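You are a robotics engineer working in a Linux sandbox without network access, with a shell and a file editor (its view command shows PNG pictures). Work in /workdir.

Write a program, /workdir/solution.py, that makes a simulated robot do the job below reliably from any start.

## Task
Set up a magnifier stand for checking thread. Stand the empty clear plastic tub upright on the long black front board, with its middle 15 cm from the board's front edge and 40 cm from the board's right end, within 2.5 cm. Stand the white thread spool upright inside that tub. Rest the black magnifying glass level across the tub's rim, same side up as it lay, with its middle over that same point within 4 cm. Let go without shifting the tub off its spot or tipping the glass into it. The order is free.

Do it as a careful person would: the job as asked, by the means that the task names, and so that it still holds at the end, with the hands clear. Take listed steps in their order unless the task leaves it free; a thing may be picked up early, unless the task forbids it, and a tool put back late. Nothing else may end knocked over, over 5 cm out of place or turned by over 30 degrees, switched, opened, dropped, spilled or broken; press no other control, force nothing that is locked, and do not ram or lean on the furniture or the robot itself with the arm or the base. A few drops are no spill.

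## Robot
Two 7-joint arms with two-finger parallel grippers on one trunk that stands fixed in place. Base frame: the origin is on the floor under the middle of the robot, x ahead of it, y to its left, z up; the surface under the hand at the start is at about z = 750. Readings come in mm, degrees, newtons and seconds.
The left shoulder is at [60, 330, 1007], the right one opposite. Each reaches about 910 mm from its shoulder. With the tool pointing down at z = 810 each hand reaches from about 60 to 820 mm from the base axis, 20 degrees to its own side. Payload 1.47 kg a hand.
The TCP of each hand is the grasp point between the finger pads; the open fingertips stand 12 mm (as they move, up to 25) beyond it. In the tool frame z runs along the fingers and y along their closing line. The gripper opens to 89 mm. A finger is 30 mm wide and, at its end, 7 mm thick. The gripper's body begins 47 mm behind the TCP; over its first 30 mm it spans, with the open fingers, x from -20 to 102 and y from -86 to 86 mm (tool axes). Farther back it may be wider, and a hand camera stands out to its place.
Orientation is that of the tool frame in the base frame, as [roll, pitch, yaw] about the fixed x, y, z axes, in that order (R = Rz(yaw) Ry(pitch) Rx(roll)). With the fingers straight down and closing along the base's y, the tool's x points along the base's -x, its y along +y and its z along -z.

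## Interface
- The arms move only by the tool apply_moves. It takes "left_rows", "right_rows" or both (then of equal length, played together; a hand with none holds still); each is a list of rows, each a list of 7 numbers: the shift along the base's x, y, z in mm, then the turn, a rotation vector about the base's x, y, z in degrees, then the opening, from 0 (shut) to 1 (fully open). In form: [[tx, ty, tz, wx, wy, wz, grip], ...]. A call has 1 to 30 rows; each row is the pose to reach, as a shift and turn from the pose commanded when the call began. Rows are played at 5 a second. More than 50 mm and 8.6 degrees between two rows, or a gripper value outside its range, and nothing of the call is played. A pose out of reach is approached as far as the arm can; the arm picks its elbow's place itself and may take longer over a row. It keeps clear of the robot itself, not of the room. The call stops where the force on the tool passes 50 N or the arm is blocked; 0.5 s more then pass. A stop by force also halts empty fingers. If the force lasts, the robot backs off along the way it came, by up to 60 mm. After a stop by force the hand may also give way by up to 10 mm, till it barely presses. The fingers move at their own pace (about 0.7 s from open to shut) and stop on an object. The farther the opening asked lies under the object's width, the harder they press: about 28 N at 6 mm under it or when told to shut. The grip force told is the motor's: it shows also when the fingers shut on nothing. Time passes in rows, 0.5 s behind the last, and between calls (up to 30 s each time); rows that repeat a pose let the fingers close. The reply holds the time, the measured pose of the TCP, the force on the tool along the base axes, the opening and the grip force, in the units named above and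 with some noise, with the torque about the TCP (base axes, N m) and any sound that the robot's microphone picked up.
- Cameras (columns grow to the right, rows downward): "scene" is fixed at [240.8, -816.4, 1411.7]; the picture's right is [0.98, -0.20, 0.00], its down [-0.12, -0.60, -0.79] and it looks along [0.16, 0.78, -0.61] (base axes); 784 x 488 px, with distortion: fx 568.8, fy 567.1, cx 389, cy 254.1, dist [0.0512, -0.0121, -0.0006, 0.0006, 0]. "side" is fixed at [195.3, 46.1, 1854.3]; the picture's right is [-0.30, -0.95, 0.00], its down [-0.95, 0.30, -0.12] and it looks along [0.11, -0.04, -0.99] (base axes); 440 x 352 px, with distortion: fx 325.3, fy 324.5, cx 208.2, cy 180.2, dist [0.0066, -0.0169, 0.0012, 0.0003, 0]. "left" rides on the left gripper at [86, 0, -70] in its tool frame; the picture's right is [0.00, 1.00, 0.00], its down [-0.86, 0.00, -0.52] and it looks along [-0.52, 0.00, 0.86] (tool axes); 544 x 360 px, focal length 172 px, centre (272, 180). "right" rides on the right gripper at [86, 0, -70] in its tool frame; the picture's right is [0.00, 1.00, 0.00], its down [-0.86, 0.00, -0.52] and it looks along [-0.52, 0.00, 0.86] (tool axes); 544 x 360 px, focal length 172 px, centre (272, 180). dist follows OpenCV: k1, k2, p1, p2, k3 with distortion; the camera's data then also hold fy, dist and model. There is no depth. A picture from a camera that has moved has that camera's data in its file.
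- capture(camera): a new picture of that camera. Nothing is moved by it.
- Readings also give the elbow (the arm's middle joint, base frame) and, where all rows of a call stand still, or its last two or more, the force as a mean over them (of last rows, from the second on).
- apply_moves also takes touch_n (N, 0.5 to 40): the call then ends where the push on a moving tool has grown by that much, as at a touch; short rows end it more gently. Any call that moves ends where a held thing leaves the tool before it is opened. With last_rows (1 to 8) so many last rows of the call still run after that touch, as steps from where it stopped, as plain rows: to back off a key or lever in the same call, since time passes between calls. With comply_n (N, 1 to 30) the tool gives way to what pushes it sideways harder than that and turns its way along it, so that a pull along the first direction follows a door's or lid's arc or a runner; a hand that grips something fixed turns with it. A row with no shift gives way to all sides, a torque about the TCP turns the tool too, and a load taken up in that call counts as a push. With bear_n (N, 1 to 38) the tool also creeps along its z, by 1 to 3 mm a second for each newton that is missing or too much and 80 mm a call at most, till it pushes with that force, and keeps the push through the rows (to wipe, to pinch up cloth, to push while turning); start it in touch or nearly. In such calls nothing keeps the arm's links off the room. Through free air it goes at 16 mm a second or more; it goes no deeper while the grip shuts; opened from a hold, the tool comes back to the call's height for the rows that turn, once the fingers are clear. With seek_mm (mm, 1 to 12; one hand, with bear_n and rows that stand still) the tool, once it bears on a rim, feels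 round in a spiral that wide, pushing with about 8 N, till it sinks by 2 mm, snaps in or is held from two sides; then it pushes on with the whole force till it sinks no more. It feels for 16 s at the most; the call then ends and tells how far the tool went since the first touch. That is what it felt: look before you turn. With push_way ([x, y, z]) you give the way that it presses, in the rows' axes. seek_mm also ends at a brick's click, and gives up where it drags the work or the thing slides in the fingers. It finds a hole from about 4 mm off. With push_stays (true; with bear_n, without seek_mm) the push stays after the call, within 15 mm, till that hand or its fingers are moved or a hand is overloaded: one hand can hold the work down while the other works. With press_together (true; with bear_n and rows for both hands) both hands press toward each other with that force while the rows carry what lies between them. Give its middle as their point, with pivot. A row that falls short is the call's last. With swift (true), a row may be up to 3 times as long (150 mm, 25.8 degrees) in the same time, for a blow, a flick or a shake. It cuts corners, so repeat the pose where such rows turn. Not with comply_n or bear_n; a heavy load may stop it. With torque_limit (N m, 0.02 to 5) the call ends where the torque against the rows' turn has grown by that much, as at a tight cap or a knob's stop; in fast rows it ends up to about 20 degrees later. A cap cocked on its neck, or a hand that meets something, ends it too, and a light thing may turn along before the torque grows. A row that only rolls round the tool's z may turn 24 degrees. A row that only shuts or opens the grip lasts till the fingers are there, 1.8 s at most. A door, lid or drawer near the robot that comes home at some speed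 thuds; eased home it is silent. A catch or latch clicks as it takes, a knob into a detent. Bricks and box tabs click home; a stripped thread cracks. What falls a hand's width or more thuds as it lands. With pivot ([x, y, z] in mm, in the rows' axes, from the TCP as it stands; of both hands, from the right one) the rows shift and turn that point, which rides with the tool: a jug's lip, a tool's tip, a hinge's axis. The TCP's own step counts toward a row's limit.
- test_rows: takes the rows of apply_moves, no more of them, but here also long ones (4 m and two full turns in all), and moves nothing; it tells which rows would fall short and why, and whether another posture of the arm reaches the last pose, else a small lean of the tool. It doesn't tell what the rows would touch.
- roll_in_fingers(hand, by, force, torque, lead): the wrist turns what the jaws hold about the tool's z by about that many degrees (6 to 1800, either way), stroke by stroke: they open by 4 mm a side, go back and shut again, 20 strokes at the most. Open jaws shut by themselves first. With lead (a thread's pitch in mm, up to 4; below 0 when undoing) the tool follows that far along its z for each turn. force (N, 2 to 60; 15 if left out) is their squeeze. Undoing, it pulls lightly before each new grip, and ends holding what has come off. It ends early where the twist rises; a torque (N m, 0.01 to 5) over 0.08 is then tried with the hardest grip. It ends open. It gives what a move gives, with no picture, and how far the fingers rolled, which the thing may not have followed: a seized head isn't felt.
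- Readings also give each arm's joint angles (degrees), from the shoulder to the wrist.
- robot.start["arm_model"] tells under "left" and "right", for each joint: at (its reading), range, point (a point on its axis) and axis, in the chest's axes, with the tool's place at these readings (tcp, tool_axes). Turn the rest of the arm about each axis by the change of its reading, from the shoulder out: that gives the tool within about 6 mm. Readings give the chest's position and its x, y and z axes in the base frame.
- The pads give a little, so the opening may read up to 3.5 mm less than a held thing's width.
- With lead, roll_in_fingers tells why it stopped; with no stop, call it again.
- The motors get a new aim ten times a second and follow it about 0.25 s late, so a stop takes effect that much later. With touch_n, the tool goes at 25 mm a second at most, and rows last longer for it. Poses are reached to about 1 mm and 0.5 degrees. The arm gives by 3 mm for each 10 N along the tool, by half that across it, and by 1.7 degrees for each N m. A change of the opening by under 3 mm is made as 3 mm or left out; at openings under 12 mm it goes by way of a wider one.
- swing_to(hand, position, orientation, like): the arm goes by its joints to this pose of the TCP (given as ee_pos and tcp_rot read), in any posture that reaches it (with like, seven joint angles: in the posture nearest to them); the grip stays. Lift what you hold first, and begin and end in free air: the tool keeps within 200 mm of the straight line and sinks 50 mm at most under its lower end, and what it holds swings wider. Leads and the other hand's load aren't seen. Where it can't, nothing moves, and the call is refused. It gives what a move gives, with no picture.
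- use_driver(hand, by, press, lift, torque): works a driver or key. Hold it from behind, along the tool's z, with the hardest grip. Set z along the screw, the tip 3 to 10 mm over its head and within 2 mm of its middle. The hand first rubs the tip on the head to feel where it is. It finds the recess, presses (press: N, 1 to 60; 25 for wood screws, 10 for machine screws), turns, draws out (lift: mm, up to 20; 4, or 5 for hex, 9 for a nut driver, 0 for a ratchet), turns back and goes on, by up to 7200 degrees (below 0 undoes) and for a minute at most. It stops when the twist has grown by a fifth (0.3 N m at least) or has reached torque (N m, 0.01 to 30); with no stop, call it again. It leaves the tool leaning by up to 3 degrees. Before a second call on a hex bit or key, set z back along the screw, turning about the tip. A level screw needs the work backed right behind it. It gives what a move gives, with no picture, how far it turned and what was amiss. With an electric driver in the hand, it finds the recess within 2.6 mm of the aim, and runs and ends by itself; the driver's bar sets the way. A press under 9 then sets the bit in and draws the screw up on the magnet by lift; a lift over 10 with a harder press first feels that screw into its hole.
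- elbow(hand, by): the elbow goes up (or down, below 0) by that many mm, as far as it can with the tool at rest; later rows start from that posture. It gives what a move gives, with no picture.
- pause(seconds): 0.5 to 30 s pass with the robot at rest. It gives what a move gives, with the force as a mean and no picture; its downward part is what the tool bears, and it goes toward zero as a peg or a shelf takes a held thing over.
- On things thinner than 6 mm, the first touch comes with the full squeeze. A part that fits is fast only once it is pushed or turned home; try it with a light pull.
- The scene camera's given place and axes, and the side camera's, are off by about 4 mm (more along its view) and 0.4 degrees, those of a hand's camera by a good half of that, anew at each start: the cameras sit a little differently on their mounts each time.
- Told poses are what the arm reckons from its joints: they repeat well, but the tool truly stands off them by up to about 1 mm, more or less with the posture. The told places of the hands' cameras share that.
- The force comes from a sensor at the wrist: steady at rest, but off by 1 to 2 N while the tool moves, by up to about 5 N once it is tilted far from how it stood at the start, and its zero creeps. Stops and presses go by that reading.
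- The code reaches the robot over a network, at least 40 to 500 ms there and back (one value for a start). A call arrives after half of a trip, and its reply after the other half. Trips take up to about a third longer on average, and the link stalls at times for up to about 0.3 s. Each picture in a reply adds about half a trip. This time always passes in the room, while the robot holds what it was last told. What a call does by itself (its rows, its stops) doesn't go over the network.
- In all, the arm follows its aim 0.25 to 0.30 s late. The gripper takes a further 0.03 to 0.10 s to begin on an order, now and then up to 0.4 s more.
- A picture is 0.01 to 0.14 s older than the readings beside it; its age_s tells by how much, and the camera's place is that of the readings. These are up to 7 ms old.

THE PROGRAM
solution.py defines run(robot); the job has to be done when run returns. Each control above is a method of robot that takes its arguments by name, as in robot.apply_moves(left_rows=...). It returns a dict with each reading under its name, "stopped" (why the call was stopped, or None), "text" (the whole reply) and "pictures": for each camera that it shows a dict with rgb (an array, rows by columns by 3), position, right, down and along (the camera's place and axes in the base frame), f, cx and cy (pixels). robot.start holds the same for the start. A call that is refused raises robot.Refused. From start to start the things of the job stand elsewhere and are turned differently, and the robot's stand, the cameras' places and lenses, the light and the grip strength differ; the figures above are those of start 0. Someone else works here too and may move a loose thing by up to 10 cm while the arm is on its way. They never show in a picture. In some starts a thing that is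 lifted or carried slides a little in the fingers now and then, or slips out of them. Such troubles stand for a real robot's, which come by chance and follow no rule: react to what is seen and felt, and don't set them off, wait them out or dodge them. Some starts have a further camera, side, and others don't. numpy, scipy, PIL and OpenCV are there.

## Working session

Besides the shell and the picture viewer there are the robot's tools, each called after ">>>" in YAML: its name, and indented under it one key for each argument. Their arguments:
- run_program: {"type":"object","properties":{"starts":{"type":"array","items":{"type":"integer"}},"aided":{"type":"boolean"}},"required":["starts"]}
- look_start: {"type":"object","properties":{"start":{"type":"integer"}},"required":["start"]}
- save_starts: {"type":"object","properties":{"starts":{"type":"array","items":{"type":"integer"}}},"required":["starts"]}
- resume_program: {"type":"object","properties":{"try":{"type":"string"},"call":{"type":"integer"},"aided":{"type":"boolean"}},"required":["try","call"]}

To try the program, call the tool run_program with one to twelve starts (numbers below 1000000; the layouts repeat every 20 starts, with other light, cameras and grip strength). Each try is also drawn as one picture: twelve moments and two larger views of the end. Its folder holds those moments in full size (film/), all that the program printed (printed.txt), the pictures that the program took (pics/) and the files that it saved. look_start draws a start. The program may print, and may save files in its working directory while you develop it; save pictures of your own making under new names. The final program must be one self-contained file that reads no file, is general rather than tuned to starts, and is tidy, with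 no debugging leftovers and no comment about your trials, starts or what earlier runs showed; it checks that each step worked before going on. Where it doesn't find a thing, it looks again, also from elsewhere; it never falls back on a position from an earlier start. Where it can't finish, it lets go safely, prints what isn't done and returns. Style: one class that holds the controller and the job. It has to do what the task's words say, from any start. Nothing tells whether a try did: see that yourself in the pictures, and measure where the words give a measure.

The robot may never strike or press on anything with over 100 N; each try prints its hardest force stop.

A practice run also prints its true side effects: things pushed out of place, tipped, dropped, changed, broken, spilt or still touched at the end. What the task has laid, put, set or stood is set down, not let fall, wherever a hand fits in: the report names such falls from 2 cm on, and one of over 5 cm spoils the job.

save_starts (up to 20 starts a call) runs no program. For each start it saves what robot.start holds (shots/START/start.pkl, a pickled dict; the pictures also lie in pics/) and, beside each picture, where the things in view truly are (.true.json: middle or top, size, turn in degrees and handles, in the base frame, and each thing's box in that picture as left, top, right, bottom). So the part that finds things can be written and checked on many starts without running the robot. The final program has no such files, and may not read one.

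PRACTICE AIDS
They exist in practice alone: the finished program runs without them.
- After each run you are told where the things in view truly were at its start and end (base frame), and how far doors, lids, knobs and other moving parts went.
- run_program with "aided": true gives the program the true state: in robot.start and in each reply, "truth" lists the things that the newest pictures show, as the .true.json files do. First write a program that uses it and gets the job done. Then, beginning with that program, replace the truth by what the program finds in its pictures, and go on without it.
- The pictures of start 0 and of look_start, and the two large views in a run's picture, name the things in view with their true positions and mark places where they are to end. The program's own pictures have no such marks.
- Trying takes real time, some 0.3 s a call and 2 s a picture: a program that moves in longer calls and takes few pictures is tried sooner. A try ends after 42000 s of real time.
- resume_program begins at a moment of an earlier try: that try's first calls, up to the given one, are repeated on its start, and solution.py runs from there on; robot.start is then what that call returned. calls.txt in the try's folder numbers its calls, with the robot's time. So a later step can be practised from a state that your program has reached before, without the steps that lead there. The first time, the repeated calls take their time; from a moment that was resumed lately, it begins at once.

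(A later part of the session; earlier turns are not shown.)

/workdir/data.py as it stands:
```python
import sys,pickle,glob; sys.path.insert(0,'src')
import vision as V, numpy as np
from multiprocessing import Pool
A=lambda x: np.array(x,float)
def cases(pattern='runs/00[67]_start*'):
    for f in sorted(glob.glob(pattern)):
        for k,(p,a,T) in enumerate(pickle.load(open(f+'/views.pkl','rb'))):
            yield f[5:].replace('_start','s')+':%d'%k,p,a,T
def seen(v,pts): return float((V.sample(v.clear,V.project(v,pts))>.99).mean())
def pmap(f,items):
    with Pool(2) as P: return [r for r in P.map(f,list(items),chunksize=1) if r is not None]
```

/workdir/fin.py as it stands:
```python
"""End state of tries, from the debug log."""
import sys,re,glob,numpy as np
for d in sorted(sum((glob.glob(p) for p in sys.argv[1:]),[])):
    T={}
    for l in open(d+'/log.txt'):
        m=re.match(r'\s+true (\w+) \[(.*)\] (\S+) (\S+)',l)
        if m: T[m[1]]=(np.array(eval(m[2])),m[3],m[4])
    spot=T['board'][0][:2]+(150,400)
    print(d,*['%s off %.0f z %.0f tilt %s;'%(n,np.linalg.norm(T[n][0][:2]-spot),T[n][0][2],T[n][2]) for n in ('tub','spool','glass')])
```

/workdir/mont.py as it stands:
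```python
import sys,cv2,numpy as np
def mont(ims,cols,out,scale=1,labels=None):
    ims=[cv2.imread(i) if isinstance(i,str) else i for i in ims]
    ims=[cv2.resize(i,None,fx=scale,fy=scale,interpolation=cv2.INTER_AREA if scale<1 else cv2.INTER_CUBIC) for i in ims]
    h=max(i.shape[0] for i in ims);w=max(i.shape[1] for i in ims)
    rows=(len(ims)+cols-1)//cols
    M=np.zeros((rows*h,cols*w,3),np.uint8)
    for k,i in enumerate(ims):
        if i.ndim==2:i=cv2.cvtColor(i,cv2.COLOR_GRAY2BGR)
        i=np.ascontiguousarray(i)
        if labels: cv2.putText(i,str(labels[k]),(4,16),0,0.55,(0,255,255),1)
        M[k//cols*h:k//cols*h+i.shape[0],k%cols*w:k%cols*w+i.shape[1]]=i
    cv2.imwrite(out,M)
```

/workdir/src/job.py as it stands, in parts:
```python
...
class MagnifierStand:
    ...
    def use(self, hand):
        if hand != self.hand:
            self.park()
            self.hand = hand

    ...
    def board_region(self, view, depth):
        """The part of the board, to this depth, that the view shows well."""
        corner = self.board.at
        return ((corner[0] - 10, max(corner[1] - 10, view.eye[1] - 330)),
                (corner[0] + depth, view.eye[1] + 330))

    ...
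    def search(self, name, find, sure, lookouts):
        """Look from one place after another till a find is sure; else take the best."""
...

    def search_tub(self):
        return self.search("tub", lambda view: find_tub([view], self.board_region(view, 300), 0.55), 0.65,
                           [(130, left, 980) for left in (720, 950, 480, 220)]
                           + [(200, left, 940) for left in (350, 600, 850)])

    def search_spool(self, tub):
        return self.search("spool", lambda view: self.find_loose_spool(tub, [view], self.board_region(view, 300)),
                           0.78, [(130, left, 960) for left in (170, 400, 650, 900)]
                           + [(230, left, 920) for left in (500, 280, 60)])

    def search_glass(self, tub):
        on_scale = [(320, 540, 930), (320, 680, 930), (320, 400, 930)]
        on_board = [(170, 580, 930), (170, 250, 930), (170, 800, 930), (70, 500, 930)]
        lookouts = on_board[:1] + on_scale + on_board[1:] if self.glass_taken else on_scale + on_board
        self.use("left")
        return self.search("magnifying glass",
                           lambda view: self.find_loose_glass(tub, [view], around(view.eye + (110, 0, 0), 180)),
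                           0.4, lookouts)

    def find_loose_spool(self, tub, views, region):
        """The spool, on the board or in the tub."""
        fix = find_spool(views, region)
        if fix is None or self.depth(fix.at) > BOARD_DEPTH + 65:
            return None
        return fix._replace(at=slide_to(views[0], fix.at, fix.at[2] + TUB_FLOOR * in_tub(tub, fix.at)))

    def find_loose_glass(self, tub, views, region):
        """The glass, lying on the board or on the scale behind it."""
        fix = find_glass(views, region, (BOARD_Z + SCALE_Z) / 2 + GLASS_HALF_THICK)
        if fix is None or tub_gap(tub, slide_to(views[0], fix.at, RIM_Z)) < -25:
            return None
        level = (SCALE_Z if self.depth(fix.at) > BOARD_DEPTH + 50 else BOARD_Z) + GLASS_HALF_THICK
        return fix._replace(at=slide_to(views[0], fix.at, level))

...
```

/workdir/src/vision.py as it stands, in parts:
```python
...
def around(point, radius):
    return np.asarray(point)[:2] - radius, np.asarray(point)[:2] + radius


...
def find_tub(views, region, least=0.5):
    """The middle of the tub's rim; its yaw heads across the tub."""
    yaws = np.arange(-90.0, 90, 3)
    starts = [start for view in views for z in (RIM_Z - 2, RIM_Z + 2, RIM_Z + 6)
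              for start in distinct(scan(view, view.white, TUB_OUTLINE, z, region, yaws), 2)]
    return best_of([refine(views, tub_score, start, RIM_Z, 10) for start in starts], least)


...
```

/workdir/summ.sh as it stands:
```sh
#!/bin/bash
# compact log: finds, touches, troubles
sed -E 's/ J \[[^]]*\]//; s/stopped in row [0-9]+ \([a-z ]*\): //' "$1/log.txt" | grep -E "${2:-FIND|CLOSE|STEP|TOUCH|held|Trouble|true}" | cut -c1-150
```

>>> run_program:
  starts: [5001,6004,7005,8007]
  aided: true

```text
start 5001: the program ran to its end; ended at 249 s after 112 calls; force stops 0; side effects: magnifier tipped; picture: runs/014_start5001/film.png
truly, at the start (base frame, mm): weighing tub middle [379.0, 333.0, 783.0], turned 0.0 degrees; dark front board top [325.0, 405.0, 750.0], turned -90.0 degrees; thread spool middle [447.0, -354.0, 771.0], turned -19.0 degrees; empty tub top [379.0, 333.0, 754.0], turned 0.0 degrees; magnifying glass middle [620.0, 100.0, 772.0], turned 0.0 degrees; size label middle [538.0, -195.0, 749.0], turned 20.0 degrees; size label middle [577.0, -195.0, 749.0], turned -21.0 degrees; size label middle [532.0, -165.0, 749.0], turned 0.0 degrees; size label middle [572.0, -165.0, 749.0], turned -34.0 degrees; size label middle [531.0, -135.0, 749.0], turned -16.0 degrees; size label middle [613.0, -195.0, 749.0], turned -8.0 degrees; size label middle [576.0, -136.0, 749.0], turned 1.0 degrees; size label middle [621.0, -165.0, 749.0], turned -10.0 degrees; sorting tray middle [575.0, -120.0, 753.0], turned -90.0 degrees; size label middle [536.0, -104.0, 749.0], turned 21.0 degrees; size label middle [613.0, -136.0, 749.0], turned 3.0 degrees
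truly, at the end (base frame, mm): weighing tub middle [354.0, -41.0, 783.0], turned 0.0 degrees; dark front board top [325.0, 405.0, 750.0], turned -90.0 degrees; thread spool middle [353.0, -39.0, 775.0], turned -1.0 degrees; empty tub top [354.0, -41.0, 754.0], turned 0.0 degrees; magnifying glass middle [354.0, -42.0, 823.0], turned -1.0 degrees; pen middle [587.0, 480.0, 753.0], turned 14.0 degrees; marker middle [606.0, 445.0, 759.0], turned -70.0 degrees; notebook middle [585.0, 373.0, 754.0], turned -158.0 degrees; ledger middle [627.0, 384.0, 747.0], turned -90.0 degrees; marker cap middle [660.0, 464.0, 759.0], turned -70.0 degrees; S and M label tub middle [662.0, 565.0, 790.0], turned -93.0 degrees; plastic mailer middle [648.0, 337.0, 753.0], its own corners [[601.0, 436.0, 761.0], [584.0, 248.0, 750.0], [694.0, 238.0, 750.0], [710.0, 427.0, 750.0]], 100% lying open; size label middle [538.0, -195.0, 749.0], turned 20.0 degrees; size label middle [532.0, -165.0, 749.0], turned 0.0 degrees; size label middle [577.0, -195.0, 749.0], turned -21.0 degrees; size label middle [572.0, -165.0, 749.0], turned -34.0 degrees
truly, parts that move: kitchen scale tare button slides from 0 (shut) to 2 (open) mm: -0 at the start, -0 to -0 on the way, -0 at the end
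place_tub place_spool place_glass <drop5> [Trouble: the load slipped out of the fingers.] let_go place_glass [The magnifier stand is set up.]

start 6004: the program ran to its end; ended at 313 s after 135 calls; force stops 0; side effects: none; picture: runs/014_start6004/film.png
truly, at the start (base frame, mm): weighing tub middle [421.0, 316.0, 783.0], turned 0.0 degrees; dark front board top [375.0, 455.0, 750.0], turned -90.0 degrees; thread spool middle [299.0, -256.0, 771.0], turned 137.0 degrees; empty tub top [421.0, 316.0, 754.0], turned 0.0 degrees; magnifying glass middle [670.0, 150.0, 772.0], turned 0.0 degrees; kitchen scale tare button middle [569.0, 95.0, 764.0], slid to -0.0 (shut 0.0, open 2.0); size label middle [588.0, -145.0, 749.0], turned 20.0 degrees; size label middle [582.0, -115.0, 749.0], turned 0.0 degrees; size label middle [581.0, -85.0, 749.0], turned -16.0 degrees; size label middle [586.0, -54.0, 749.0], turned 21.0 degrees; size label middle [627.0, -145.0, 749.0], turned -21.0 degrees; size label middle [622.0, -115.0, 749.0], turned -34.0 degrees; size label middle [581.0, -25.0, 749.0], turned 26.0 degrees; size label middle [626.0, -86.0, 749.0], turned 1.0 degrees; sorting tray middle [625.0, -70.0, 753.0], turned -90.0 degrees; kitchen scale middle [655.0, 150.0, 754.0], turned -90.0 degrees
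truly, at the end (base frame, mm): weighing tub middle [402.0, 7.0, 783.0], turned -1.0 degrees; dark front board top [375.0, 455.0, 750.0], turned -90.0 degrees; thread spool middle [402.0, 6.0, 775.0], turned 135.0 degrees; empty tub top [402.0, 7.0, 754.0], turned -1.0 degrees; magnifying glass middle [403.0, 8.0, 825.0], turned 3.0 degrees; notebook middle [635.0, 423.0, 754.0], turned -158.0 degrees; pen middle [637.0, 530.0, 753.0], turned 14.0 degrees; marker middle [656.0, 495.0, 759.0], turned -70.0 degrees; ledger middle [677.0, 434.0, 747.0], turned -90.0 degrees; plastic mailer middle [698.0, 387.0, 753.0], its own corners [[651.0, 486.0, 761.0], [634.0, 298.0, 750.0], [744.0, 288.0, 750.0], [760.0, 477.0, 750.0]], 100% lying open; marker cap middle [710.0, 514.0, 759.0], turned -70.0 degrees; S and M label tub middle [712.0, 615.0, 790.0], turned -93.0 degrees
truly, parts that move: kitchen scale tare button slides from 0 (shut) to 2 (open) mm: -0 at the start, -0 to -0 on the way, -0 at the end
place_tub place_tub place_spool place_glass <drop6> [Trouble: the load slipped out of the fingers.] let_go place_glass [Trouble: the load slipped out of the fingers.] let_go [The magnifier stand is set up.]

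start 7005: the program ran to its end; ended at 271 s after 127 calls; force stops 0; side effects: none; picture: runs/014_start7005/film.png
truly, at the start (base frame, mm): weighing tub middle [447.0, 467.0, 783.0], turned 0.0 degrees; dark front board top [425.0, 455.0, 750.0], turned -90.0 degrees; thread spool middle [547.0, -162.0, 771.0], turned -179.0 degrees; empty tub top [447.0, 467.0, 754.0], turned 0.0 degrees; magnifying glass middle [720.0, 150.0, 772.0], turned 0.0 degrees; kitchen scale tare button middle [619.0, 95.0, 764.0], slid to -0.0 (shut 0.0, open 2.0); size label middle [631.0, -25.0, 749.0], turned 26.0 degrees; size label middle [631.0, -85.0, 749.0], turned -16.0 degrees; size label middle [636.0, -54.0, 749.0], turned 21.0 degrees; size label middle [632.0, -115.0, 749.0], turned 0.0 degrees; size label middle [637.0, 5.0, 749.0], turned 19.0 degrees; size label middle [638.0, -145.0, 749.0], turned 20.0 degrees; kitchen scale middle [705.0, 150.0, 754.0], turned -90.0 degrees; notebook middle [685.0, 423.0, 754.0], turned -158.0 degrees; size label middle [675.0, -54.0, 749.0], turned -2.0 degrees; sorting tray middle [675.0, -70.0, 753.0], turned -90.0 degrees
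truly, at the end (base frame, mm): weighing tub middle [455.0, 11.0, 783.0], turned 0.0 degrees; dark front board top [425.0, 455.0, 750.0], turned -90.0 degrees; thread spool middle [456.0, 9.0, 775.0], turned -179.0 degrees; empty tub top [455.0, 11.0, 754.0], turned 0.0 degrees; magnifying glass middle [463.0, 9.0, 825.0], turned 0.0 degrees; notebook middle [685.0, 423.0, 754.0], turned -158.0 degrees; pen middle [687.0, 530.0, 753.0], turned 14.0 degrees; marker middle [706.0, 495.0, 759.0], turned -70.0 degrees; ledger middle [727.0, 434.0, 747.0], turned -90.0 degrees
truly, parts that move: kitchen scale tare button slides from 0 (shut) to 2 (open) mm: -0 at the start, -0 to -0 on the way, -0 at the end
place_tub place_spool <shift tub> place_tub place_glass [The magnifier stand is set up.]

start 8007: the program ran to its end; ended at 299 s after 141 calls; force stops 0; side effects: none; picture: runs/014_start8007/film.png
truly, at the start (base frame, mm): weighing tub middle [406.0, 339.0, 783.0], turned 0.0 degrees; dark front board top [375.0, 455.0, 750.0], turned -90.0 degrees; thread spool middle [470.0, -206.0, 771.0], turned -121.0 degrees; empty tub top [406.0, 339.0, 754.0], turned 0.0 degrees; magnifying glass middle [670.0, 150.0, 772.0], turned 0.0 degrees; size label middle [581.0, -85.0, 749.0], turned -16.0 degrees; size label middle [582.0, -115.0, 749.0], turned 0.0 degrees; size label middle [586.0, -54.0, 749.0], turned 21.0 degrees; size label middle [581.0, -25.0, 749.0], turned 26.0 degrees; size label middle [588.0, -145.0, 749.0], turned 20.0 degrees; size label middle [587.0, 5.0, 749.0], turned 19.0 degrees; notebook middle [635.0, 423.0, 754.0], turned -158.0 degrees; size label middle [622.0, -115.0, 749.0], turned -34.0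 degrees; size label middle [626.0, -86.0, 749.0], turned 1.0 degrees; sorting tray middle [625.0, -70.0, 753.0], turned -90.0 degrees; size label middle [625.0, -54.0, 749.0], turned -2.0 degrees
truly, at the end (base frame, mm): weighing tub middle [402.0, 5.0, 783.0], turned 0.0 degrees; dark front board top [375.0, 455.0, 750.0], turned -90.0 degrees; thread spool middle [401.0, 2.0, 775.0], turned -118.0 degrees; empty tub top [402.0, 5.0, 754.0], turned 0.0 degrees; magnifying glass middle [404.0, 0.0, 825.0], turned 0.0 degrees; notebook middle [635.0, 423.0, 754.0], turned -158.0 degrees; pen middle [637.0, 530.0, 753.0], turned 14.0 degrees; marker middle [656.0, 495.0, 759.0], turned -70.0 degrees; ledger middle [677.0, 434.0, 747.0], turned -90.0 degrees; plastic mailer middle [698.0, 387.0, 753.0], its own corners [[651.0, 486.0, 761.0], [634.0, 298.0, 750.0], [744.0, 288.0, 750.0], [760.0, 477.0, 750.0]], 100% lying open; marker cap middle [710.0, 514.0, 759.0], turned -70.0 degrees; S and M label tub middle [712.0, 615.0, 790.0], turned -93.0 degrees
truly, parts that move: kitchen scale tare button slides from 0 (shut) to 2 (open) mm: -0 at the start, -0 to -0 on the way, -0 at the end
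<spool to spot> place_tub lay_aside place_tub place_spool place_glass [The magnifier stand is set up.]
```

```bash
cd /workdir; for d in runs/014_start5001 runs/014_start6004; do ./summ.sh $d 'STEP (place|rem|<)|true glass|Trouble|FIND glass|TOUCH|held|heard' | grep -v none | sed -E 's/ F \[[^]]*\]//; s/^ +//' | awk '/drop/{c=1} c' | head -30; echo; done;  ./summ.sh runs/014_start6004 'STEP place|true tub|TOUCH' | sed -E 's/ F \[[^]]*\]//; s/^ +//'| head -14; python3 - <<'E'
from data import *
from vision import *
from mont import mont
ims=[];L=[]
for pat in ('runs/014_start5001','runs/012_start14'):
    C=list(cases(pat)); got=0
    sel=[c for c in C if 'glass' in c[3] and np.linalg.norm(c[2][0]-c[3]['glass'][0])<45]
    for c in sel[-2:]+C[-1:]:
        ims.append(np.asarray(c[1]['rgb'])[:300,120:424,::-1]); L.append('%s t%s'%(c[0],c[3]['glass'][2]))
mont(ims,3,'v/m.png',1.3,L)
E
```

```text
STEP <drop5>
true glass [354.0, 54.0, 845.0] -1.0 0
true glass [319.0, 144.0, 757.0] 2.0 178
Trouble: the load slipped out of the fingers.
STEP place_glass
FIND glass(1) [318.8 144.7 765.5] yaw 1.6 rise -3 score 0.60 err [-0.2  0.7  8.5]
FIND glass(1) [316.  145.  765.5] yaw 1.6 rise -1 score 0.62 err [-3.   1.   8.5]
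true glass [319.0, 145.0, 757.0] 1.0 178
true glass [319.0, 145.0, 773.0] 1.0 178
true glass [354.0, 123.0, 773.0] 0.0 178
true glass [354.0, -42.0, 843.0] -1.0 178
102 L 222.2 [340.3, -42.3, 842.1] [179.9, 0.0, 179.7] w 19.6 TOUCH 
true glass [354.0, -42.0, 823.0] -1.0 178
FIND glass(2) [356.5 -41.8 825. ] yaw 2.3 rise -2 score 0.30 err [2.5 0.2 2. ]

STEP <drop6>
true glass [406.0, 56.0, 845.0] 9.0 1
true glass [414.0, 50.0, 825.0] 5.0 1
Trouble: the load slipped out of the fingers.
FIND glass(2) [413.3  49.  825. ] yaw 5.3 rise -1 score 0.32 err [-0.7 -1.   0. ]
STEP place_glass
FIND glass(1) [411.2  49.5 825. ] yaw 5.3 rise 4 score 0.43 err [-2.8 -0.5  0. ]
FIND glass(1) [427.   52.1 813. ] yaw 4.2 rise -26 score 0.28 err [ 13.    2.1 -12. ]
true glass [414.0, 50.0, 841.0] 5.0 1
125 L 285.4 [388.7, 6.6, 862.1] [-179.9, -0.2, 179.6] w 6.4 the held thing left the tool 
true glass [403.0, 8.0, 825.0] 3.0 0
Trouble: the load slipped out of the fingers.
FIND glass(2) [401.2   5.9 825. ] yaw 2.0 rise -0 score 0.32 err [-1.8 -2.1  0. ]

true tub [421.0, 316.0, 783.0] 0.0 0
STEP place_tub
26 L 56.6 [483.5, 317.3, 844.2] [169.1, 0.2, -89.8] w 45.2 TOUCH 
true tub [456.0, 380.0, 783.0] 0.0 0
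true tub [457.0, 380.0, 784.0] 1.0 1
true tub [457.0, 380.0, 800.0] 1.0 1
true tub [399.0, 25.0, 784.0] 0.0 1
41 L 81.7 [458.0, 8.6, 828.6] [169.3, 0.2, -89.8] w 4.8 TOUCH 
true tub [399.0, 25.0, 786.0] 0.0 1
43 L 84.5 [458.4, 8.1, 828.6] [169.3, 0.2, -89.8] w 4.8 TOUCH 
true tub [399.0, 25.0, 784.0] 0.0 2
true tub [398.0, 25.0, 783.0] 0.0 0
STEP place_tub
true tub [399.0, 25.0, 784.0] 1.0 1
```

View /workdir/v/m.png

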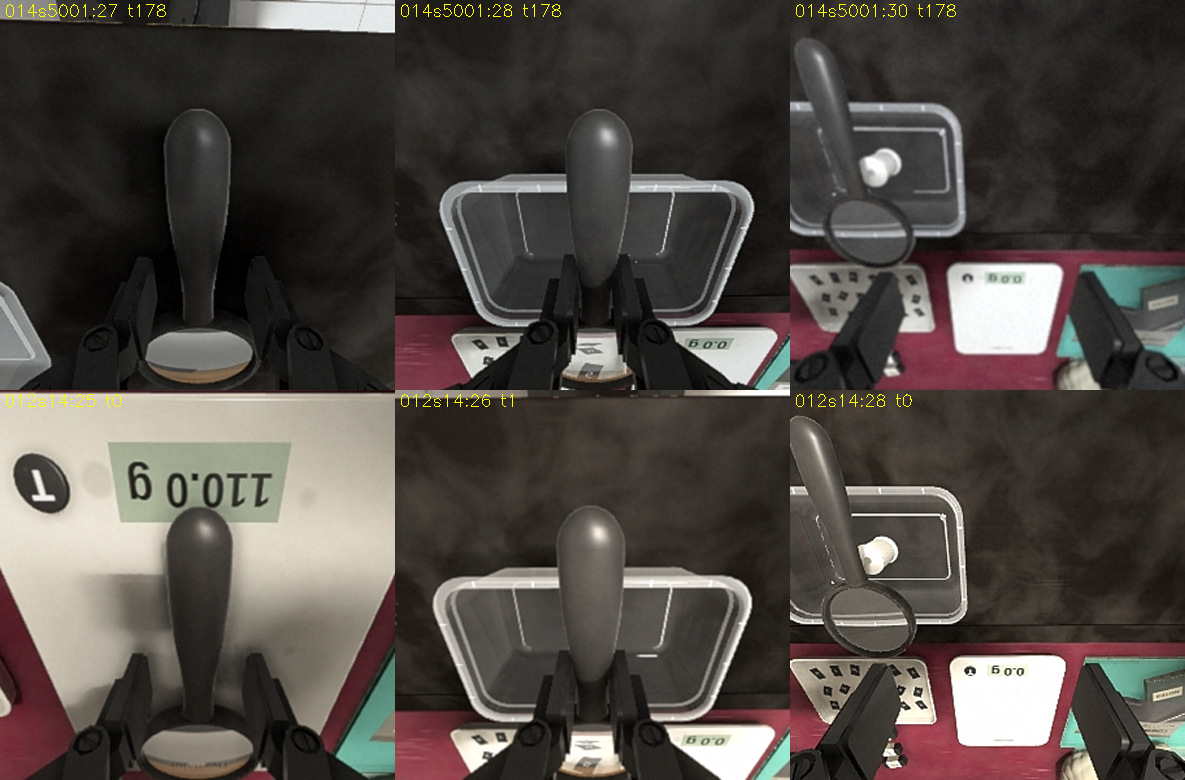

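```bash
cd /workdir; python3 - <<'E'
s=open('src/job.py').read()
def sub(a,b,new):
    global s
    i=s.index(a); j=s.index(b,i) if b else len(s); s=s[:i]+new+s[j:]
sub('    def search_tub(self)','    def find_loose_spool','''    def search_tub(self):
        def find(view):
            return find_tub([view], self.board_region(view, 300), 0.55)
        return self.search("tub", find, 0.65, [(130, left, 980) for left in (720, 950, 480, 220)]
                           + [(200, left, 940) for left in (350, 600, 850)])

    def search_spool(self, tub):
        def find(view):
            return self.find_loose_spool(tub, [view], self.board_region(view, 300))
        return self.search("spool", find, 0.78, [(130, left, 960) for left in (170, 400, 650, 900)]
                           + [(230, left, 920) for left in (500, 280, 60)])

    def search_glass(self, tub):
        def find(view):
            return self.find_loose_glass(tub, [view], around(view.eye + (110, 0, 0), 180))
        on_scale = [(320, 540, 930), (320, 680, 930), (320, 400, 930)]
        on_board = [(170, 580, 930), (170, 250, 930), (170, 800, 930), (70, 500, 930)]
        lookouts = on_board[:1] + on_scale + on_board[1:] if self.glass_taken else on_scale + on_board
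        self.use("left")
        return self.search("magnifying glass", find, 0.4, lookouts)

''')
open('src/job.py','w').write(s)
E
cat src/vision.py src/job.py src/debug.py > solution.py; python3 -c "import solution"; rm -rf __pycache__; awk 'length>110' src/vision.py src/job.py
```

```text
(no output)
```

>>> run_program:
  starts: [40,41,42,43,44,45,46,47,48,49]
  aided: true

```text
start 40: the program ran to its end; ended at 215 s after 96 calls; force stops 0; side effects: none; picture: runs/015_start40/film.png
truly, at the start (base frame, mm): weighing tub middle [415.0, 314.0, 783.0], turned 0.0 degrees; dark front board top [375.0, 405.0, 750.0], turned -90.0 degrees; thread spool middle [428.0, -414.0, 771.0], turned 74.0 degrees; empty tub top [415.0, 314.0, 754.0], turned 0.0 degrees; magnifying glass middle [670.0, 100.0, 772.0], turned 0.0 degrees; size label middle [582.0, -165.0, 749.0], turned 0.0 degrees; size label middle [588.0, -195.0, 749.0], turned 20.0 degrees; size label middle [581.0, -135.0, 749.0], turned -16.0 degrees; size label middle [586.0, -104.0, 749.0], turned 21.0 degrees; size label middle [622.0, -165.0, 749.0], turned -34.0 degrees; size label middle [627.0, -195.0, 749.0], turned -21.0 degrees; size label middle [581.0, -75.0, 749.0], turned 26.0 degrees; size label middle [626.0, -136.0, 749.0], turned 1.0 degrees; sorting tray middle [625.0, -120.0, 753.0], turned -90.0 degrees; kitchen scale tare button middle [569.0, 45.0, 764.0], slid to -0.0 (shut 0.0, open 2.0); size label middle [625.0, -104.0, 749.0], turned -2.0 degrees
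truly, at the end (base frame, mm): weighing tub middle [405.0, -41.0, 783.0], turned 0.0 degrees; dark front board top [375.0, 405.0, 750.0], turned -90.0 degrees; thread spool middle [405.0, -40.0, 775.0], turned 99.0 degrees; empty tub top [405.0, -41.0, 754.0], turned 0.0 degrees; magnifying glass middle [406.0, -40.0, 825.0], turned 1.0 degrees; pen middle [637.0, 480.0, 753.0], turned 14.0 degrees; marker middle [656.0, 445.0, 759.0], turned -70.0 degrees; notebook middle [635.0, 373.0, 754.0], turned -158.0 degrees; ledger middle [677.0, 384.0, 747.0], turned -90.0 degrees; size label middle [588.0, -195.0, 749.0], turned 20.0 degrees; marker cap middle [710.0, 464.0, 759.0], turned -70.0 degrees; S and M label tub middle [712.0, 565.0, 790.0], turned -93.0 degrees; plastic mailer middle [698.0, 337.0, 753.0], its own corners [[651.0, 436.0, 761.0], [634.0, 248.0, 750.0], [744.0, 238.0, 750.0], [760.0, 427.0, 750.0]], 100% lying open; size label middle [582.0, -165.0, 749.0], turned 0.0 degrees; size label middle [627.0, -195.0, 749.0], turned -21.0 degrees
truly, parts that move: kitchen scale tare button slides from 0 (shut) to 2 (open) mm: -0 at the start, -0 to -0 on the way, -0 at the end
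place_tub place_spool place_glass [The magnifier stand is set up.]

start 41: the program ran to its end; ended at 264 s after 121 calls; force stops 0; side effects: none; picture: runs/015_start41/film.png
truly, at the start (base frame, mm): weighing tub middle [379.0, 333.0, 783.0], turned 0.0 degrees; dark front board top [325.0, 405.0, 750.0], turned -90.0 degrees; thread spool middle [447.0, -354.0, 771.0], turned -19.0 degrees; empty tub top [379.0, 333.0, 754.0], turned 0.0 degrees; magnifying glass middle [620.0, 100.0, 772.0], turned 0.0 degrees; kitchen scale tare button middle [519.0, 45.0, 764.0], slid to -0.0 (shut 0.0, open 2.0); kitchen scale middle [605.0, 100.0, 754.0], turned -90.0 degrees; notebook middle [585.0, 373.0, 754.0], turned -158.0 degrees; plastic mailer middle [648.0, 337.0, 753.0], its own corners [[601.0, 436.0, 761.0], [584.0, 248.0, 750.0], [694.0, 238.0, 750.0], [710.0, 427.0, 750.0]], 100% lying open; ledger middle [627.0, 384.0, 747.0], turned -90.0 degrees; marker middle [606.0, 445.0, 759.0], turned -70.0 degrees; size label middle [538.0, -195.0, 749.0], turned 20.0 degrees; size label middle [532.0, -165.0, 749.0], turned 0.0 degrees; size label middle [531.0, -135.0, 749.0], turned -16.0 degrees; size label middle [577.0, -195.0, 749.0], turned -21.0 degrees; size label middle [572.0, -165.0, 749.0], turned -34.0 degrees
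truly, at the end (base frame, mm): weighing tub middle [350.0, -44.0, 783.0], turned 0.0 degrees; dark front board top [325.0, 405.0, 750.0], turned -90.0 degrees; thread spool middle [350.0, -43.0, 775.0], turned -7.0 degrees; empty tub top [350.0, -44.0, 754.0], turned 0.0 degrees; magnifying glass middle [349.0, -46.0, 825.0], turned 0.0 degrees; pen middle [587.0, 480.0, 753.0], turned 14.0 degrees; marker middle [606.0, 445.0, 759.0], turned -70.0 degrees; notebook middle [585.0, 373.0, 754.0], turned -158.0 degrees; ledger middle [627.0, 384.0, 747.0], turned -90.0 degrees; marker cap middle [660.0, 464.0, 759.0], turned -70.0 degrees; S and M label tub middle [662.0, 565.0, 790.0], turned -93.0 degrees; plastic mailer middle [648.0, 337.0, 753.0], its own corners [[601.0, 436.0, 761.0], [584.0, 248.0, 750.0], [694.0, 238.0, 750.0], [710.0, 427.0, 750.0]], 100% lying open; size label middle [538.0, -195.0, 749.0], turned 20.0 degrees; size label middle [532.0, -165.0, 749.0], turned 0.0 degrees; size label middle [577.0, -195.0, 749.0], turned -21.0 degrees; size label middle [572.0, -165.0, 749.0], turned -34.0 degrees
truly, parts that move: kitchen scale tare button slides from 0 (shut) to 2 (open) mm: -0 at the start, -0 to -0 on the way, -0 at the end
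place_tub place_tub place_spool place_glass [The magnifier stand is set up.]

start 42: the program ran to its end; ended at 231 s after 94 calls; force stops 0; side effects: none; picture: runs/015_start42/film.png
truly, at the start (base frame, mm): weighing tub middle [432.0, 208.0, 783.0], turned 0.0 degrees; dark front board top [425.0, 355.0, 750.0], turned -90.0 degrees; thread spool middle [544.0, -238.0, 771.0], turned 180.0 degrees; empty tub top [432.0, 208.0, 754.0], turned 0.0 degrees; magnifying glass middle [720.0, 50.0, 772.0], turned 0.0 degrees; kitchen scale tare button middle [619.0, -5.0, 764.0], slid to -0.0 (shut 0.0, open 2.0); size label middle [632.0, -215.0, 749.0], turned 0.0 degrees; size label middle [631.0, -185.0, 749.0], turned -16.0 degrees; size label middle [638.0, -245.0, 749.0], turned 20.0 degrees; size label middle [636.0, -154.0, 749.0], turned 21.0 degrees; size label middle [631.0, -125.0, 749.0], turned 26.0 degrees; kitchen scale middle [705.0, 50.0, 754.0], turned -90.0 degrees; size label middle [672.0, -215.0, 749.0], turned -34.0 degrees; size label middle [637.0, -95.0, 749.0], turned 19.0 degrees; size label middle [677.0, -245.0, 749.0], turned -21.0 degrees; size label middle [676.0, -186.0, 749.0], turned 1.0 degrees
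truly, at the end (base frame, mm): weighing tub middle [451.0, -90.0, 783.0], turned 0.0 degrees; dark front board top [425.0, 355.0, 750.0], turned -90.0 degrees; thread spool middle [451.0, -88.0, 775.0], turned -174.0 degrees; empty tub top [451.0, -90.0, 754.0], turned 0.0 degrees; magnifying glass middle [451.0, -89.0, 825.0], turned -1.0 degrees; pen middle [687.0, 430.0, 753.0], turned 14.0 degrees; marker middle [706.0, 395.0, 759.0], turned -70.0 degrees; size label middle [638.0, -245.0, 749.0], turned 20.0 degrees; notebook middle [685.0, 323.0, 754.0], turned -158.0 degrees; size label middle [632.0, -215.0, 749.0], turned 0.0 degrees
truly, parts that move: kitchen scale tare button slides from 0 (shut) to 2 (open) mm: -0 at the start, -0 to -0 on the way, -0 at the end
place_tub place_spool place_glass [The magnifier stand is set up.]

start 43: the program ran to its end; ended at 191 s after 85 calls; force stops 0; side effects: none; picture: runs/015_start43/film.png
truly, at the start (base frame, mm): weighing tub middle [408.0, 364.0, 783.0], turned 0.0 degrees; dark front board top [375.0, 355.0, 750.0], turned -90.0 degrees; thread spool middle [355.0, -272.0, 771.0], turned 53.0 degrees; empty tub top [408.0, 364.0, 754.0], turned 0.0 degrees; magnifying glass middle [670.0, 50.0, 772.0], turned 0.0 degrees; size label middle [581.0, -185.0, 749.0], turned -16.0 degrees; size label middle [581.0, -125.0, 749.0], turned 26.0 degrees; size label middle [586.0, -154.0, 749.0], turned 21.0 degrees; size label middle [582.0, -215.0, 749.0], turned 0.0 degrees; size label middle [587.0, -95.0, 749.0], turned 19.0 degrees; size label middle [588.0, -245.0, 749.0], turned 20.0 degrees; kitchen scale tare button middle [569.0, -5.0, 764.0], slid to -0.0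 (shut 0.0, open 2.0); size label middle [625.0, -154.0, 749.0], turned -2.0 degrees; sorting tray middle [625.0, -170.0, 753.0], turned -90.0 degrees; size label middle [626.0, -186.0, 749.0], turned 1.0 degrees; size label middle [622.0, -215.0, 749.0], turned -34.0 degrees
truly, at the end (base frame, mm): weighing tub middle [402.0, -90.0, 783.0], turned 0.0 degrees; dark front board top [375.0, 355.0, 750.0], turned -90.0 degrees; thread spool middle [401.0, -88.0, 775.0], turned 54.0 degrees; empty tub top [402.0, -90.0, 754.0], turned 0.0 degrees; magnifying glass middle [403.0, -91.0, 825.0], turned -1.0 degrees; pen middle [637.0, 430.0, 753.0], turned 14.0 degrees; marker middle [656.0, 395.0, 759.0], turned -70.0 degrees; notebook middle [635.0, 323.0, 754.0], turned -158.0 degrees; size label middle [588.0, -245.0, 749.0], turned 20.0 degrees; size label middle [582.0, -215.0, 749.0], turned 0.0 degrees; S and M label tub middle [712.0, 515.0, 790.0], turned -93.0 degrees; size label middle [627.0, -245.0, 749.0], turned -21.0 degrees; ledger middle [677.0, 334.0, 747.0], turned -90.0 degrees; size label middle [581.0, -185.0, 749.0], turned -16.0 degrees; marker cap middle [710.0, 414.0, 759.0], turned -70.0 degrees; size label middle [622.0, -215.0, 749.0], turned -34.0 degrees
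truly, parts that move: kitchen scale tare button slides from 0 (shut) to 2 (open) mm: -0 at the start, -0 to -0 on the way, -0 at the end
place_tub place_spool place_glass [The magnifier stand is set up.]

start 44: the program ran to its end; ended at 197 s after 85 calls; force stops 0; side effects: none; picture: runs/015_start44/film.png
truly, at the start (base frame, mm): weighing tub middle [421.0, 316.0, 783.0], turned 0.0 degrees; dark front board top [375.0, 455.0, 750.0], turned -90.0 degrees; thread spool middle [299.0, -256.0, 771.0], turned 137.0 degrees; empty tub top [421.0, 316.0, 754.0], turned 0.0 degrees; magnifying glass middle [670.0, 150.0, 772.0], turned 0.0 degrees; kitchen scale tare button middle [569.0, 95.0, 764.0], slid to -0.0 (shut 0.0, open 2.0); kitchen scale middle [655.0, 150.0, 754.0], turned -90.0 degrees; notebook middle [635.0, 423.0, 754.0], turned -158.0 degrees; plastic mailer middle [698.0, 387.0, 753.0], its own corners [[651.0, 486.0, 761.0], [634.0, 298.0, 750.0], [744.0, 288.0, 750.0], [760.0, 477.0, 750.0]], 100% lying open; size label middle [582.0, -115.0, 749.0], turned 0.0 degrees; size label middle [581.0, -85.0, 749.0], turned -16.0 degrees; size label middle [587.0, 5.0, 749.0], turned 19.0 degrees; ledger middle [677.0, 434.0, 747.0], turned -90.0 degrees; size label middle [588.0, -145.0, 749.0], turned 20.0 degrees; size label middle [586.0, -54.0, 749.0], turned 21.0 degrees; size label middle [581.0, -25.0, 749.0], turned 26.0 degrees
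truly, at the end (base frame, mm): weighing tub middle [397.0, 9.0, 783.0], turned 0.0 degrees; dark front board top [375.0, 455.0, 750.0], turned -90.0 degrees; thread spool middle [397.0, 7.0, 775.0], turned 137.0 degrees; empty tub top [397.0, 9.0, 754.0], turned 0.0 degrees; magnifying glass middle [396.0, 7.0, 825.0], turned 1.0 degrees; notebook middle [635.0, 423.0, 754.0], turned -158.0 degrees; pen middle [637.0, 530.0, 753.0], turned 14.0 degrees; marker middle [656.0, 495.0, 759.0], turned -70.0 degrees; ledger middle [677.0, 434.0, 747.0], turned -90.0 degrees; plastic mailer middle [698.0, 387.0, 753.0], its own corners [[651.0, 486.0, 761.0], [634.0, 298.0, 750.0], [744.0, 288.0, 750.0], [760.0, 477.0, 750.0]], 100% lying open; marker cap middle [710.0, 514.0, 759.0], turned -70.0 degrees; S and M label tub middle [712.0, 615.0, 790.0], turned -93.0 degrees
truly, parts that move: kitchen scale tare button slides from 0 (shut) to 2 (open) mm: -0 at the start, -0 to -0 on the way, -0 at the end
place_tub place_spool place_glass [The magnifier stand is set up.]

start 45: the program ran to its end; ended at 216 s after 95 calls; force stops 0; side effects: none; picture: runs/015_start45/film.png
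truly, at the start (base frame, mm): weighing tub middle [447.0, 467.0, 783.0], turned 0.0 degrees; dark front board top [425.0, 455.0, 750.0], turned -90.0 degrees; thread spool middle [547.0, -162.0, 771.0], turned -179.0 degrees; empty tub top [447.0, 467.0, 754.0], turned 0.0 degrees; magnifying glass middle [720.0, 150.0, 772.0], turned 0.0 degrees; size label middle [631.0, -85.0, 749.0], turned -16.0 degrees; size label middle [631.0, -25.0, 749.0], turned 26.0 degrees; size label middle [632.0, -115.0, 749.0], turned 0.0 degrees; size label middle [636.0, -54.0, 749.0], turned 21.0 degrees; size label middle [638.0, -145.0, 749.0], turned 20.0 degrees; size label middle [637.0, 5.0, 749.0], turned 19.0 degrees; kitchen scale tare button middle [619.0, 95.0, 764.0], slid to -0.0 (shut 0.0, open 2.0); size label middle [672.0, -115.0, 749.0], turned -34.0 degrees; size label middle [675.0, -54.0, 749.0], turned -2.0 degrees; sorting tray middle [675.0, -70.0, 753.0], turned -90.0 degrees; size label middle [676.0, -86.0, 749.0], turned 1.0 degrees
truly, at the end (base frame, mm): weighing tub middle [452.0, 10.0, 783.0], turned 0.0 degrees; dark front board top [425.0, 455.0, 750.0], turned -90.0 degrees; thread spool middle [452.0, 10.0, 775.0], turned -179.0 degrees; empty tub top [452.0, 10.0, 754.0], turned 0.0 degrees; magnifying glass middle [452.0, 11.0, 825.0], turned 2.0 degrees; notebook middle [685.0, 423.0, 754.0], turned -158.0 degrees; pen middle [687.0, 530.0, 753.0], turned 14.0 degrees; marker middle [706.0, 495.0, 759.0], turned -70.0 degrees; ledger middle [727.0, 434.0, 747.0], turned -90.0 degrees
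truly, parts that move: kitchen scale tare button slides from 0 (shut) to 2 (open) mm: -0 at the start, -0 to -0 on the way, -0 at the end
place_tub place_spool place_glass [The magnifier stand is set up.]

start 46: the program ran to its end; ended at 225 s after 94 calls; force stops 0; side effects: none; picture: runs/015_start46/film.png
truly, at the start (base frame, mm): weighing tub middle [531.0, 335.0, 783.0], turned 0.0 degrees; dark front board top [425.0, 405.0, 750.0], turned -90.0 degrees; thread spool middle [499.0, -384.0, 771.0], turned -70.0 degrees; empty tub top [531.0, 335.0, 754.0], turned 0.0 degrees; magnifying glass middle [720.0, 100.0, 772.0], turned 0.0 degrees; kitchen scale tare button middle [619.0, 45.0, 764.0], slid to -0.0 (shut 0.0, open 2.0); size label middle [631.0, -135.0, 749.0], turned -16.0 degrees; size label middle [632.0, -165.0, 749.0], turned 0.0 degrees; size label middle [631.0, -75.0, 749.0], turned 26.0 degrees; size label middle [636.0, -104.0, 749.0], turned 21.0 degrees; size label middle [638.0, -195.0, 749.0], turned 20.0 degrees; size label middle [637.0, -45.0, 749.0], turned 19.0 degrees
truly, at the end (base frame, mm): weighing tub middle [454.0, -40.0, 783.0], turned 0.0 degrees; dark front board top [425.0, 405.0, 750.0], turned -90.0 degrees; thread spool middle [455.0, -40.0, 775.0], turned -50.0 degrees; empty tub top [454.0, -40.0, 754.0], turned 0.0 degrees; magnifying glass middle [458.0, -40.0, 825.0], turned 2.0 degrees; pen middle [687.0, 480.0, 753.0], turned 14.0 degrees; marker middle [706.0, 445.0, 759.0], turned -70.0 degrees; notebook middle [685.0, 373.0, 754.0], turned -158.0 degrees
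truly, parts that move: kitchen scale tare button slides from 0 (shut) to 2 (open) mm: -0 at the start, -0 to -0 on the way, -0 at the end
place_tub place_spool place_glass [The magnifier stand is set up.]

start 47: the program ran to its end; ended at 226 s after 94 calls; force stops 0; side effects: none; picture: runs/015_start47/film.png
truly, at the start (base frame, mm): weighing tub middle [406.0, 339.0, 783.0], turned 0.0 degrees; dark front board top [375.0, 455.0, 750.0], turned -90.0 degrees; thread spool middle [470.0, -206.0, 771.0], turned -121.0 degrees; empty tub top [406.0, 339.0, 754.0], turned 0.0 degrees; magnifying glass middle [670.0, 150.0, 772.0], turned 0.0 degrees; kitchen scale tare button middle [569.0, 95.0, 764.0], slid to -0.0 (shut 0.0, open 2.0); size label middle [588.0, -145.0, 749.0], turned 20.0 degrees; size label middle [582.0, -115.0, 749.0], turned 0.0 degrees; size label middle [581.0, -85.0, 749.0], turned -16.0 degrees; kitchen scale middle [655.0, 150.0, 754.0], turned -90.0 degrees; size label middle [586.0, -54.0, 749.0], turned 21.0 degrees; size label middle [627.0, -145.0, 749.0], turned -21.0 degrees; size label middle [622.0, -115.0, 749.0], turned -34.0 degrees; size label middle [581.0, -25.0, 749.0], turned 26.0 degrees; size label middle [626.0, -86.0, 749.0], turned 1.0 degrees; sorting tray middle [625.0, -70.0, 753.0], turned -90.0 degrees
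truly, at the end (base frame, mm): weighing tub middle [402.0, 10.0, 783.0], turned 0.0 degrees; dark front board top [375.0, 455.0, 750.0], turned -90.0 degrees; thread spool middle [400.0, 10.0, 775.0], turned -114.0 degrees; empty tub top [402.0, 10.0, 754.0], turned 0.0 degrees; magnifying glass middle [406.0, 10.0, 825.0], turned 0.0 degrees; notebook middle [635.0, 423.0, 754.0], turned -158.0 degrees; pen middle [637.0, 530.0, 753.0], turned 14.0 degrees; marker middle [656.0, 495.0, 759.0], turned -70.0 degrees; ledger middle [677.0, 434.0, 747.0], turned -90.0 degrees; plastic mailer middle [698.0, 387.0, 753.0], its own corners [[651.0, 486.0, 761.0], [634.0, 298.0, 750.0], [744.0, 288.0, 750.0], [760.0, 477.0, 750.0]], 100% lying open; marker cap middle [710.0, 514.0, 759.0], turned -70.0 degrees; S and M label tub middle [712.0, 615.0, 790.0], turned -93.0 degrees
truly, parts that move: kitchen scale tare button slides from 0 (shut) to 2 (open) mm: -0 at the start, -0 to -0 on the way, -0 at the end
place_tub place_spool place_glass [The magnifier stand is set up.]

start 48: the program ran to its end; ended at 199 s after 85 calls; force stops 0; side effects: none; picture: runs/015_start48/film.png
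truly, at the start (base frame, mm): weighing tub middle [460.0, 216.0, 783.0], turned 0.0 degrees; dark front board top [375.0, 355.0, 750.0], turned -90.0 degrees; thread spool middle [360.0, -349.0, 771.0], turned -180.0 degrees; empty tub top [460.0, 216.0, 754.0], turned 0.0 degrees; magnifying glass middle [670.0, 50.0, 772.0], turned 0.0 degrees; kitchen scale tare button middle [569.0, -5.0, 764.0], slid to -0.0 (shut 0.0, open 2.0); kitchen scale middle [655.0, 50.0, 754.0], turned -90.0 degrees; notebook middle [635.0, 323.0, 754.0], turned -158.0 degrees; size label middle [581.0, -185.0, 749.0], turned -16.0 degrees; plastic mailer middle [697.0, 287.0, 753.0], its own corners [[651.0, 386.0, 761.0], [634.0, 198.0, 750.0], [744.0, 188.0, 750.0], [760.0, 377.0, 750.0]], 100% lying open; size label middle [581.0, -124.0, 749.0], turned 26.0 degrees; size label middle [586.0, -154.0, 749.0], turned 21.0 degrees; size label middle [582.0, -215.0, 749.0], turned 0.0 degrees; ledger middle [676.0, 334.0, 747.0], turned -90.0 degrees; size label middle [587.0, -95.0, 749.0], turned 19.0 degrees; marker middle [656.0, 395.0, 759.0], turned -70.0 degrees
truly, at the end (base frame, mm): weighing tub middle [402.0, -89.0, 783.0], turned 0.0 degrees; dark front board top [375.0, 355.0, 750.0], turned -90.0 degrees; thread spool middle [401.0, -89.0, 775.0], turned -163.0 degrees; empty tub top [402.0, -89.0, 754.0], turned 0.0 degrees; magnifying glass middle [405.0, -88.0, 825.0], turned 1.0 degrees; pen middle [637.0, 430.0, 753.0], turned 14.0 degrees; marker middle [656.0, 395.0, 759.0], turned -70.0 degrees; notebook middle [635.0, 323.0, 754.0], turned -158.0 degrees; size label middle [588.0, -245.0, 749.0], turned 20.0 degrees; size label middle [582.0, -215.0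, 749.0], turned 0.0 degrees; S and M label tub middle [711.0, 515.0, 790.0], turned -93.0 degrees; size label middle [627.0, -244.0, 749.0], turned -21.0 degrees; ledger middle [676.0, 334.0, 747.0], turned -90.0 degrees; size label middle [581.0, -185.0, 749.0], turned -16.0 degrees; marker cap middle [710.0, 414.0, 759.0], turned -70.0 degrees; size label middle [622.0, -215.0, 749.0], turned -34.0 degrees
truly, parts that move: kitchen scale tare button slides from 0 (shut) to 2 (open) mm: -0 at the start, -0 to -0 on the way, -0 at the end
place_tub place_spool place_glass [The magnifier stand is set up.]

start 49: the program ran to its end; ended at 214 s after 94 calls; force stops 0; side effects: none; picture: runs/015_start49/film.png
truly, at the start (base frame, mm): weighing tub middle [385.0, 240.0, 783.0], turned 0.0 degrees; dark front board top [325.0, 355.0, 750.0], turned -90.0 degrees; thread spool middle [273.0, -321.0, 771.0], turned 64.0 degrees; empty tub top [385.0, 240.0, 754.0], turned 0.0 degrees; magnifying glass middle [620.0, 50.0, 772.0], turned 0.0 degrees; kitchen scale tare button middle [519.0, -5.0, 764.0], slid to -0.0 (shut 0.0, open 2.0); kitchen scale middle [605.0, 50.0, 754.0], turned -90.0 degrees; size label middle [532.0, -215.0, 749.0], turned 0.0 degrees; size label middle [538.0, -245.0, 749.0], turned 20.0 degrees; size label middle [531.0, -185.0, 749.0], turned -16.0 degrees; size label middle [536.0, -154.0, 749.0], turned 21.0 degrees; size label middle [537.0, -95.0, 749.0], turned 19.0 degrees; size label middle [531.0, -125.0, 749.0], turned 26.0 degrees; size label middle [572.0, -215.0, 749.0], turned -34.0 degrees; size label middle [577.0, -245.0, 749.0], turned -21.0 degrees; size label middle [576.0, -186.0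, 749.0], turned 1.0 degrees
truly, at the end (base frame, mm): weighing tub middle [354.0, -92.0, 783.0], turned -1.0 degrees; dark front board top [325.0, 355.0, 750.0], turned -90.0 degrees; thread spool middle [353.0, -90.0, 775.0], turned 74.0 degrees; empty tub top [354.0, -92.0, 754.0], turned -1.0 degrees; magnifying glass middle [354.0, -93.0, 825.0], turned -1.0 degrees; pen middle [587.0, 430.0, 753.0], turned 14.0 degrees; marker middle [606.0, 395.0, 759.0], turned -70.0 degrees; notebook middle [585.0, 323.0, 754.0], turned -158.0 degrees; size label middle [538.0, -245.0, 749.0], turned 20.0 degrees; S and M label tub middle [662.0, 515.0, 790.0], turned -93.0 degrees; ledger middle [627.0, 334.0, 747.0], turned -90.0 degrees; size label middle [532.0, -215.0, 749.0], turned 0.0 degrees; marker cap middle [660.0, 414.0, 759.0], turned -70.0 degrees; size label middle [577.0, -245.0, 749.0], turned -21.0 degrees; size label middle [531.0, -185.0, 749.0], turned -16.0 degrees; size label middle [572.0, -215.0, 749.0], turned -34.0 degrees
truly, parts that move: kitchen scale tare button slides from 0 (shut) to 2 (open) mm: -0 at the start, -0 to -0 on the way, -0 at the end
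place_tub place_spool place_glass [The magnifier stand is set up.]
```

```bash
cd /workdir; python3 fin.py 'runs/015_*'; cat > marg.py <<'E'
"""Score margins and errors of the finds in debug logs."""
import sys,re,glob,numpy as np,collections
S=collections.defaultdict(list)
for d in sorted(sum((glob.glob(p) for p in sys.argv[1:]),[])):
    for l in open(d+'/log.txt'):
        m=re.match(r'\s+(FIND|CLOSE) (?:d=\d+ )?(\w+\(\d\)) \[(.*?)\] yaw (\S+) rise (\S+) score (\S+) err \[(.*?)\]',l)
        if m:
            e=np.linalg.norm(np.array(m[7].split(),float)[:2])
            S[m[1],m[2],'ok' if e<16 else 'OFF'].append((float(m[6]),round(e),d[9:],float(m[5])))
for k,v in sorted(S.items()):
    print(*k,len(v),'min',min(v),'max %.2f'%max(v)[0],'err',max(x[1] for x in v),'rise',min(x[3] for x in v),max(x[3] for x in v))
E
python3 marg.py 'runs/015_*' 'runs/014_*' 'runs/012_*'; ./summ.sh runs/015_start41 'STEP place|true tub|TOUCH' | sed -E 's/ F \[[^]]*\]//; s/^ +//'| head -9
```

```text
runs/015_start40 tub off 5 z 783 tilt 0; spool off 5 z 775 tilt 0; glass off 6 z 825 tilt 0;
runs/015_start41 tub off 4 z 783 tilt 0; spool off 3 z 775 tilt 0; glass off 6 z 825 tilt 0;
runs/015_start42 tub off 1 z 783 tilt 0; spool off 2 z 775 tilt 0; glass off 1 z 825 tilt 0;
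runs/015_start43 tub off 2 z 783 tilt 0; spool off 2 z 775 tilt 0; glass off 3 z 825 tilt 0;
runs/015_start44 tub off 3 z 783 tilt 0; spool off 4 z 775 tilt 0; glass off 5 z 825 tilt 0;
runs/015_start45 tub off 2 z 783 tilt 0; spool off 2 z 775 tilt 0; glass off 2 z 825 tilt 0;
runs/015_start46 tub off 4 z 783 tilt 0; spool off 5 z 775 tilt 0; glass off 8 z 825 tilt 0;
runs/015_start47 tub off 2 z 783 tilt 0; spool off 0 z 775 tilt 0; glass off 6 z 825 tilt 0;
runs/015_start48 tub off 2 z 783 tilt 0; spool off 1 z 775 tilt 0; glass off 5 z 825 tilt 0;
runs/015_start49 tub off 4 z 783 tilt 0; spool off 3 z 775 tilt 0; glass off 5 z 825 tilt 0;
CLOSE glass(1) OFF 1 min (0.02, 32, 'start45', 2.0) max 0.02 err 32 rise 2.0 2.0
CLOSE glass(1) ok 20 min (0.32, 3, 'start6004', 4.0) max 0.45 err 5 rise -1.0 4.0
CLOSE spool(1) OFF 2 min (0.03, 64, 'start42', 90.0) max 0.06 err 97 rise 90.0 90.0
CLOSE spool(1) ok 27 min (0.56, 2, 'start40', 90.0) max 0.89 err 5 rise 0.0 90.0
CLOSE tub(1) OFF 6 min (0.01, 83, 'start40', 0.0) max 0.20 err 83 rise 0.0 0.0
CLOSE tub(1) ok 57 min (0.38, 2, 'start7005', 0.0) max 0.78 err 11 rise 0.0 0.0
FIND board(1) ok 36 min (0.64, 2, 'start44', 0.0) max 0.85 err 8 rise 0.0 0.0
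FIND glass(1) ok 42 min (0.28, 13, 'start6004', -26.0) max 0.76 err 13 rise -26.0 4.0
FIND glass(2) ok 19 min (0.26, 2, 'start8007', -3.0) max 0.32 err 4 rise -5.0 -0.0
FIND spool(1) ok 58 min (0.82, 3, 'start2018', 0.0) max 0.90 err 6 rise -90.0 90.0
FIND spool(2) ok 42 min (0.76, 2, 'start47', -90.0) max 0.85 err 5 rise -90.0 90.0
FIND tub(1) ok 56 min (0.68, 3, 'start41', 0.0) max 0.82 err 8 rise 0.0 0.0
FIND tub(2) ok 88 min (0.57, 0, 'start49', 0.0) max 0.74 err 4 rise 0.0 0.0
true tub [379.0, 333.0, 783.0] 0.0 0
STEP place_tub
true tub [376.0, 332.0, 784.0] 1.0 1
true tub [375.0, 333.0, 800.0] 1.0 1
true tub [346.0, -21.0, 785.0] 1.0 0
35 L 73.0 [404.9, -39.4, 829.6] [169.3, 0.0, -90.0] w 4.8 TOUCH 
true tub [346.0, -21.0, 784.0] 0.0 1
true tub [346.0, -21.0, 786.0] 0.0 1
37 L 75.2 [405.3, -39.7, 829.5] [169.3, -0.1, -90.0] w 4.8 TOUCH 
```

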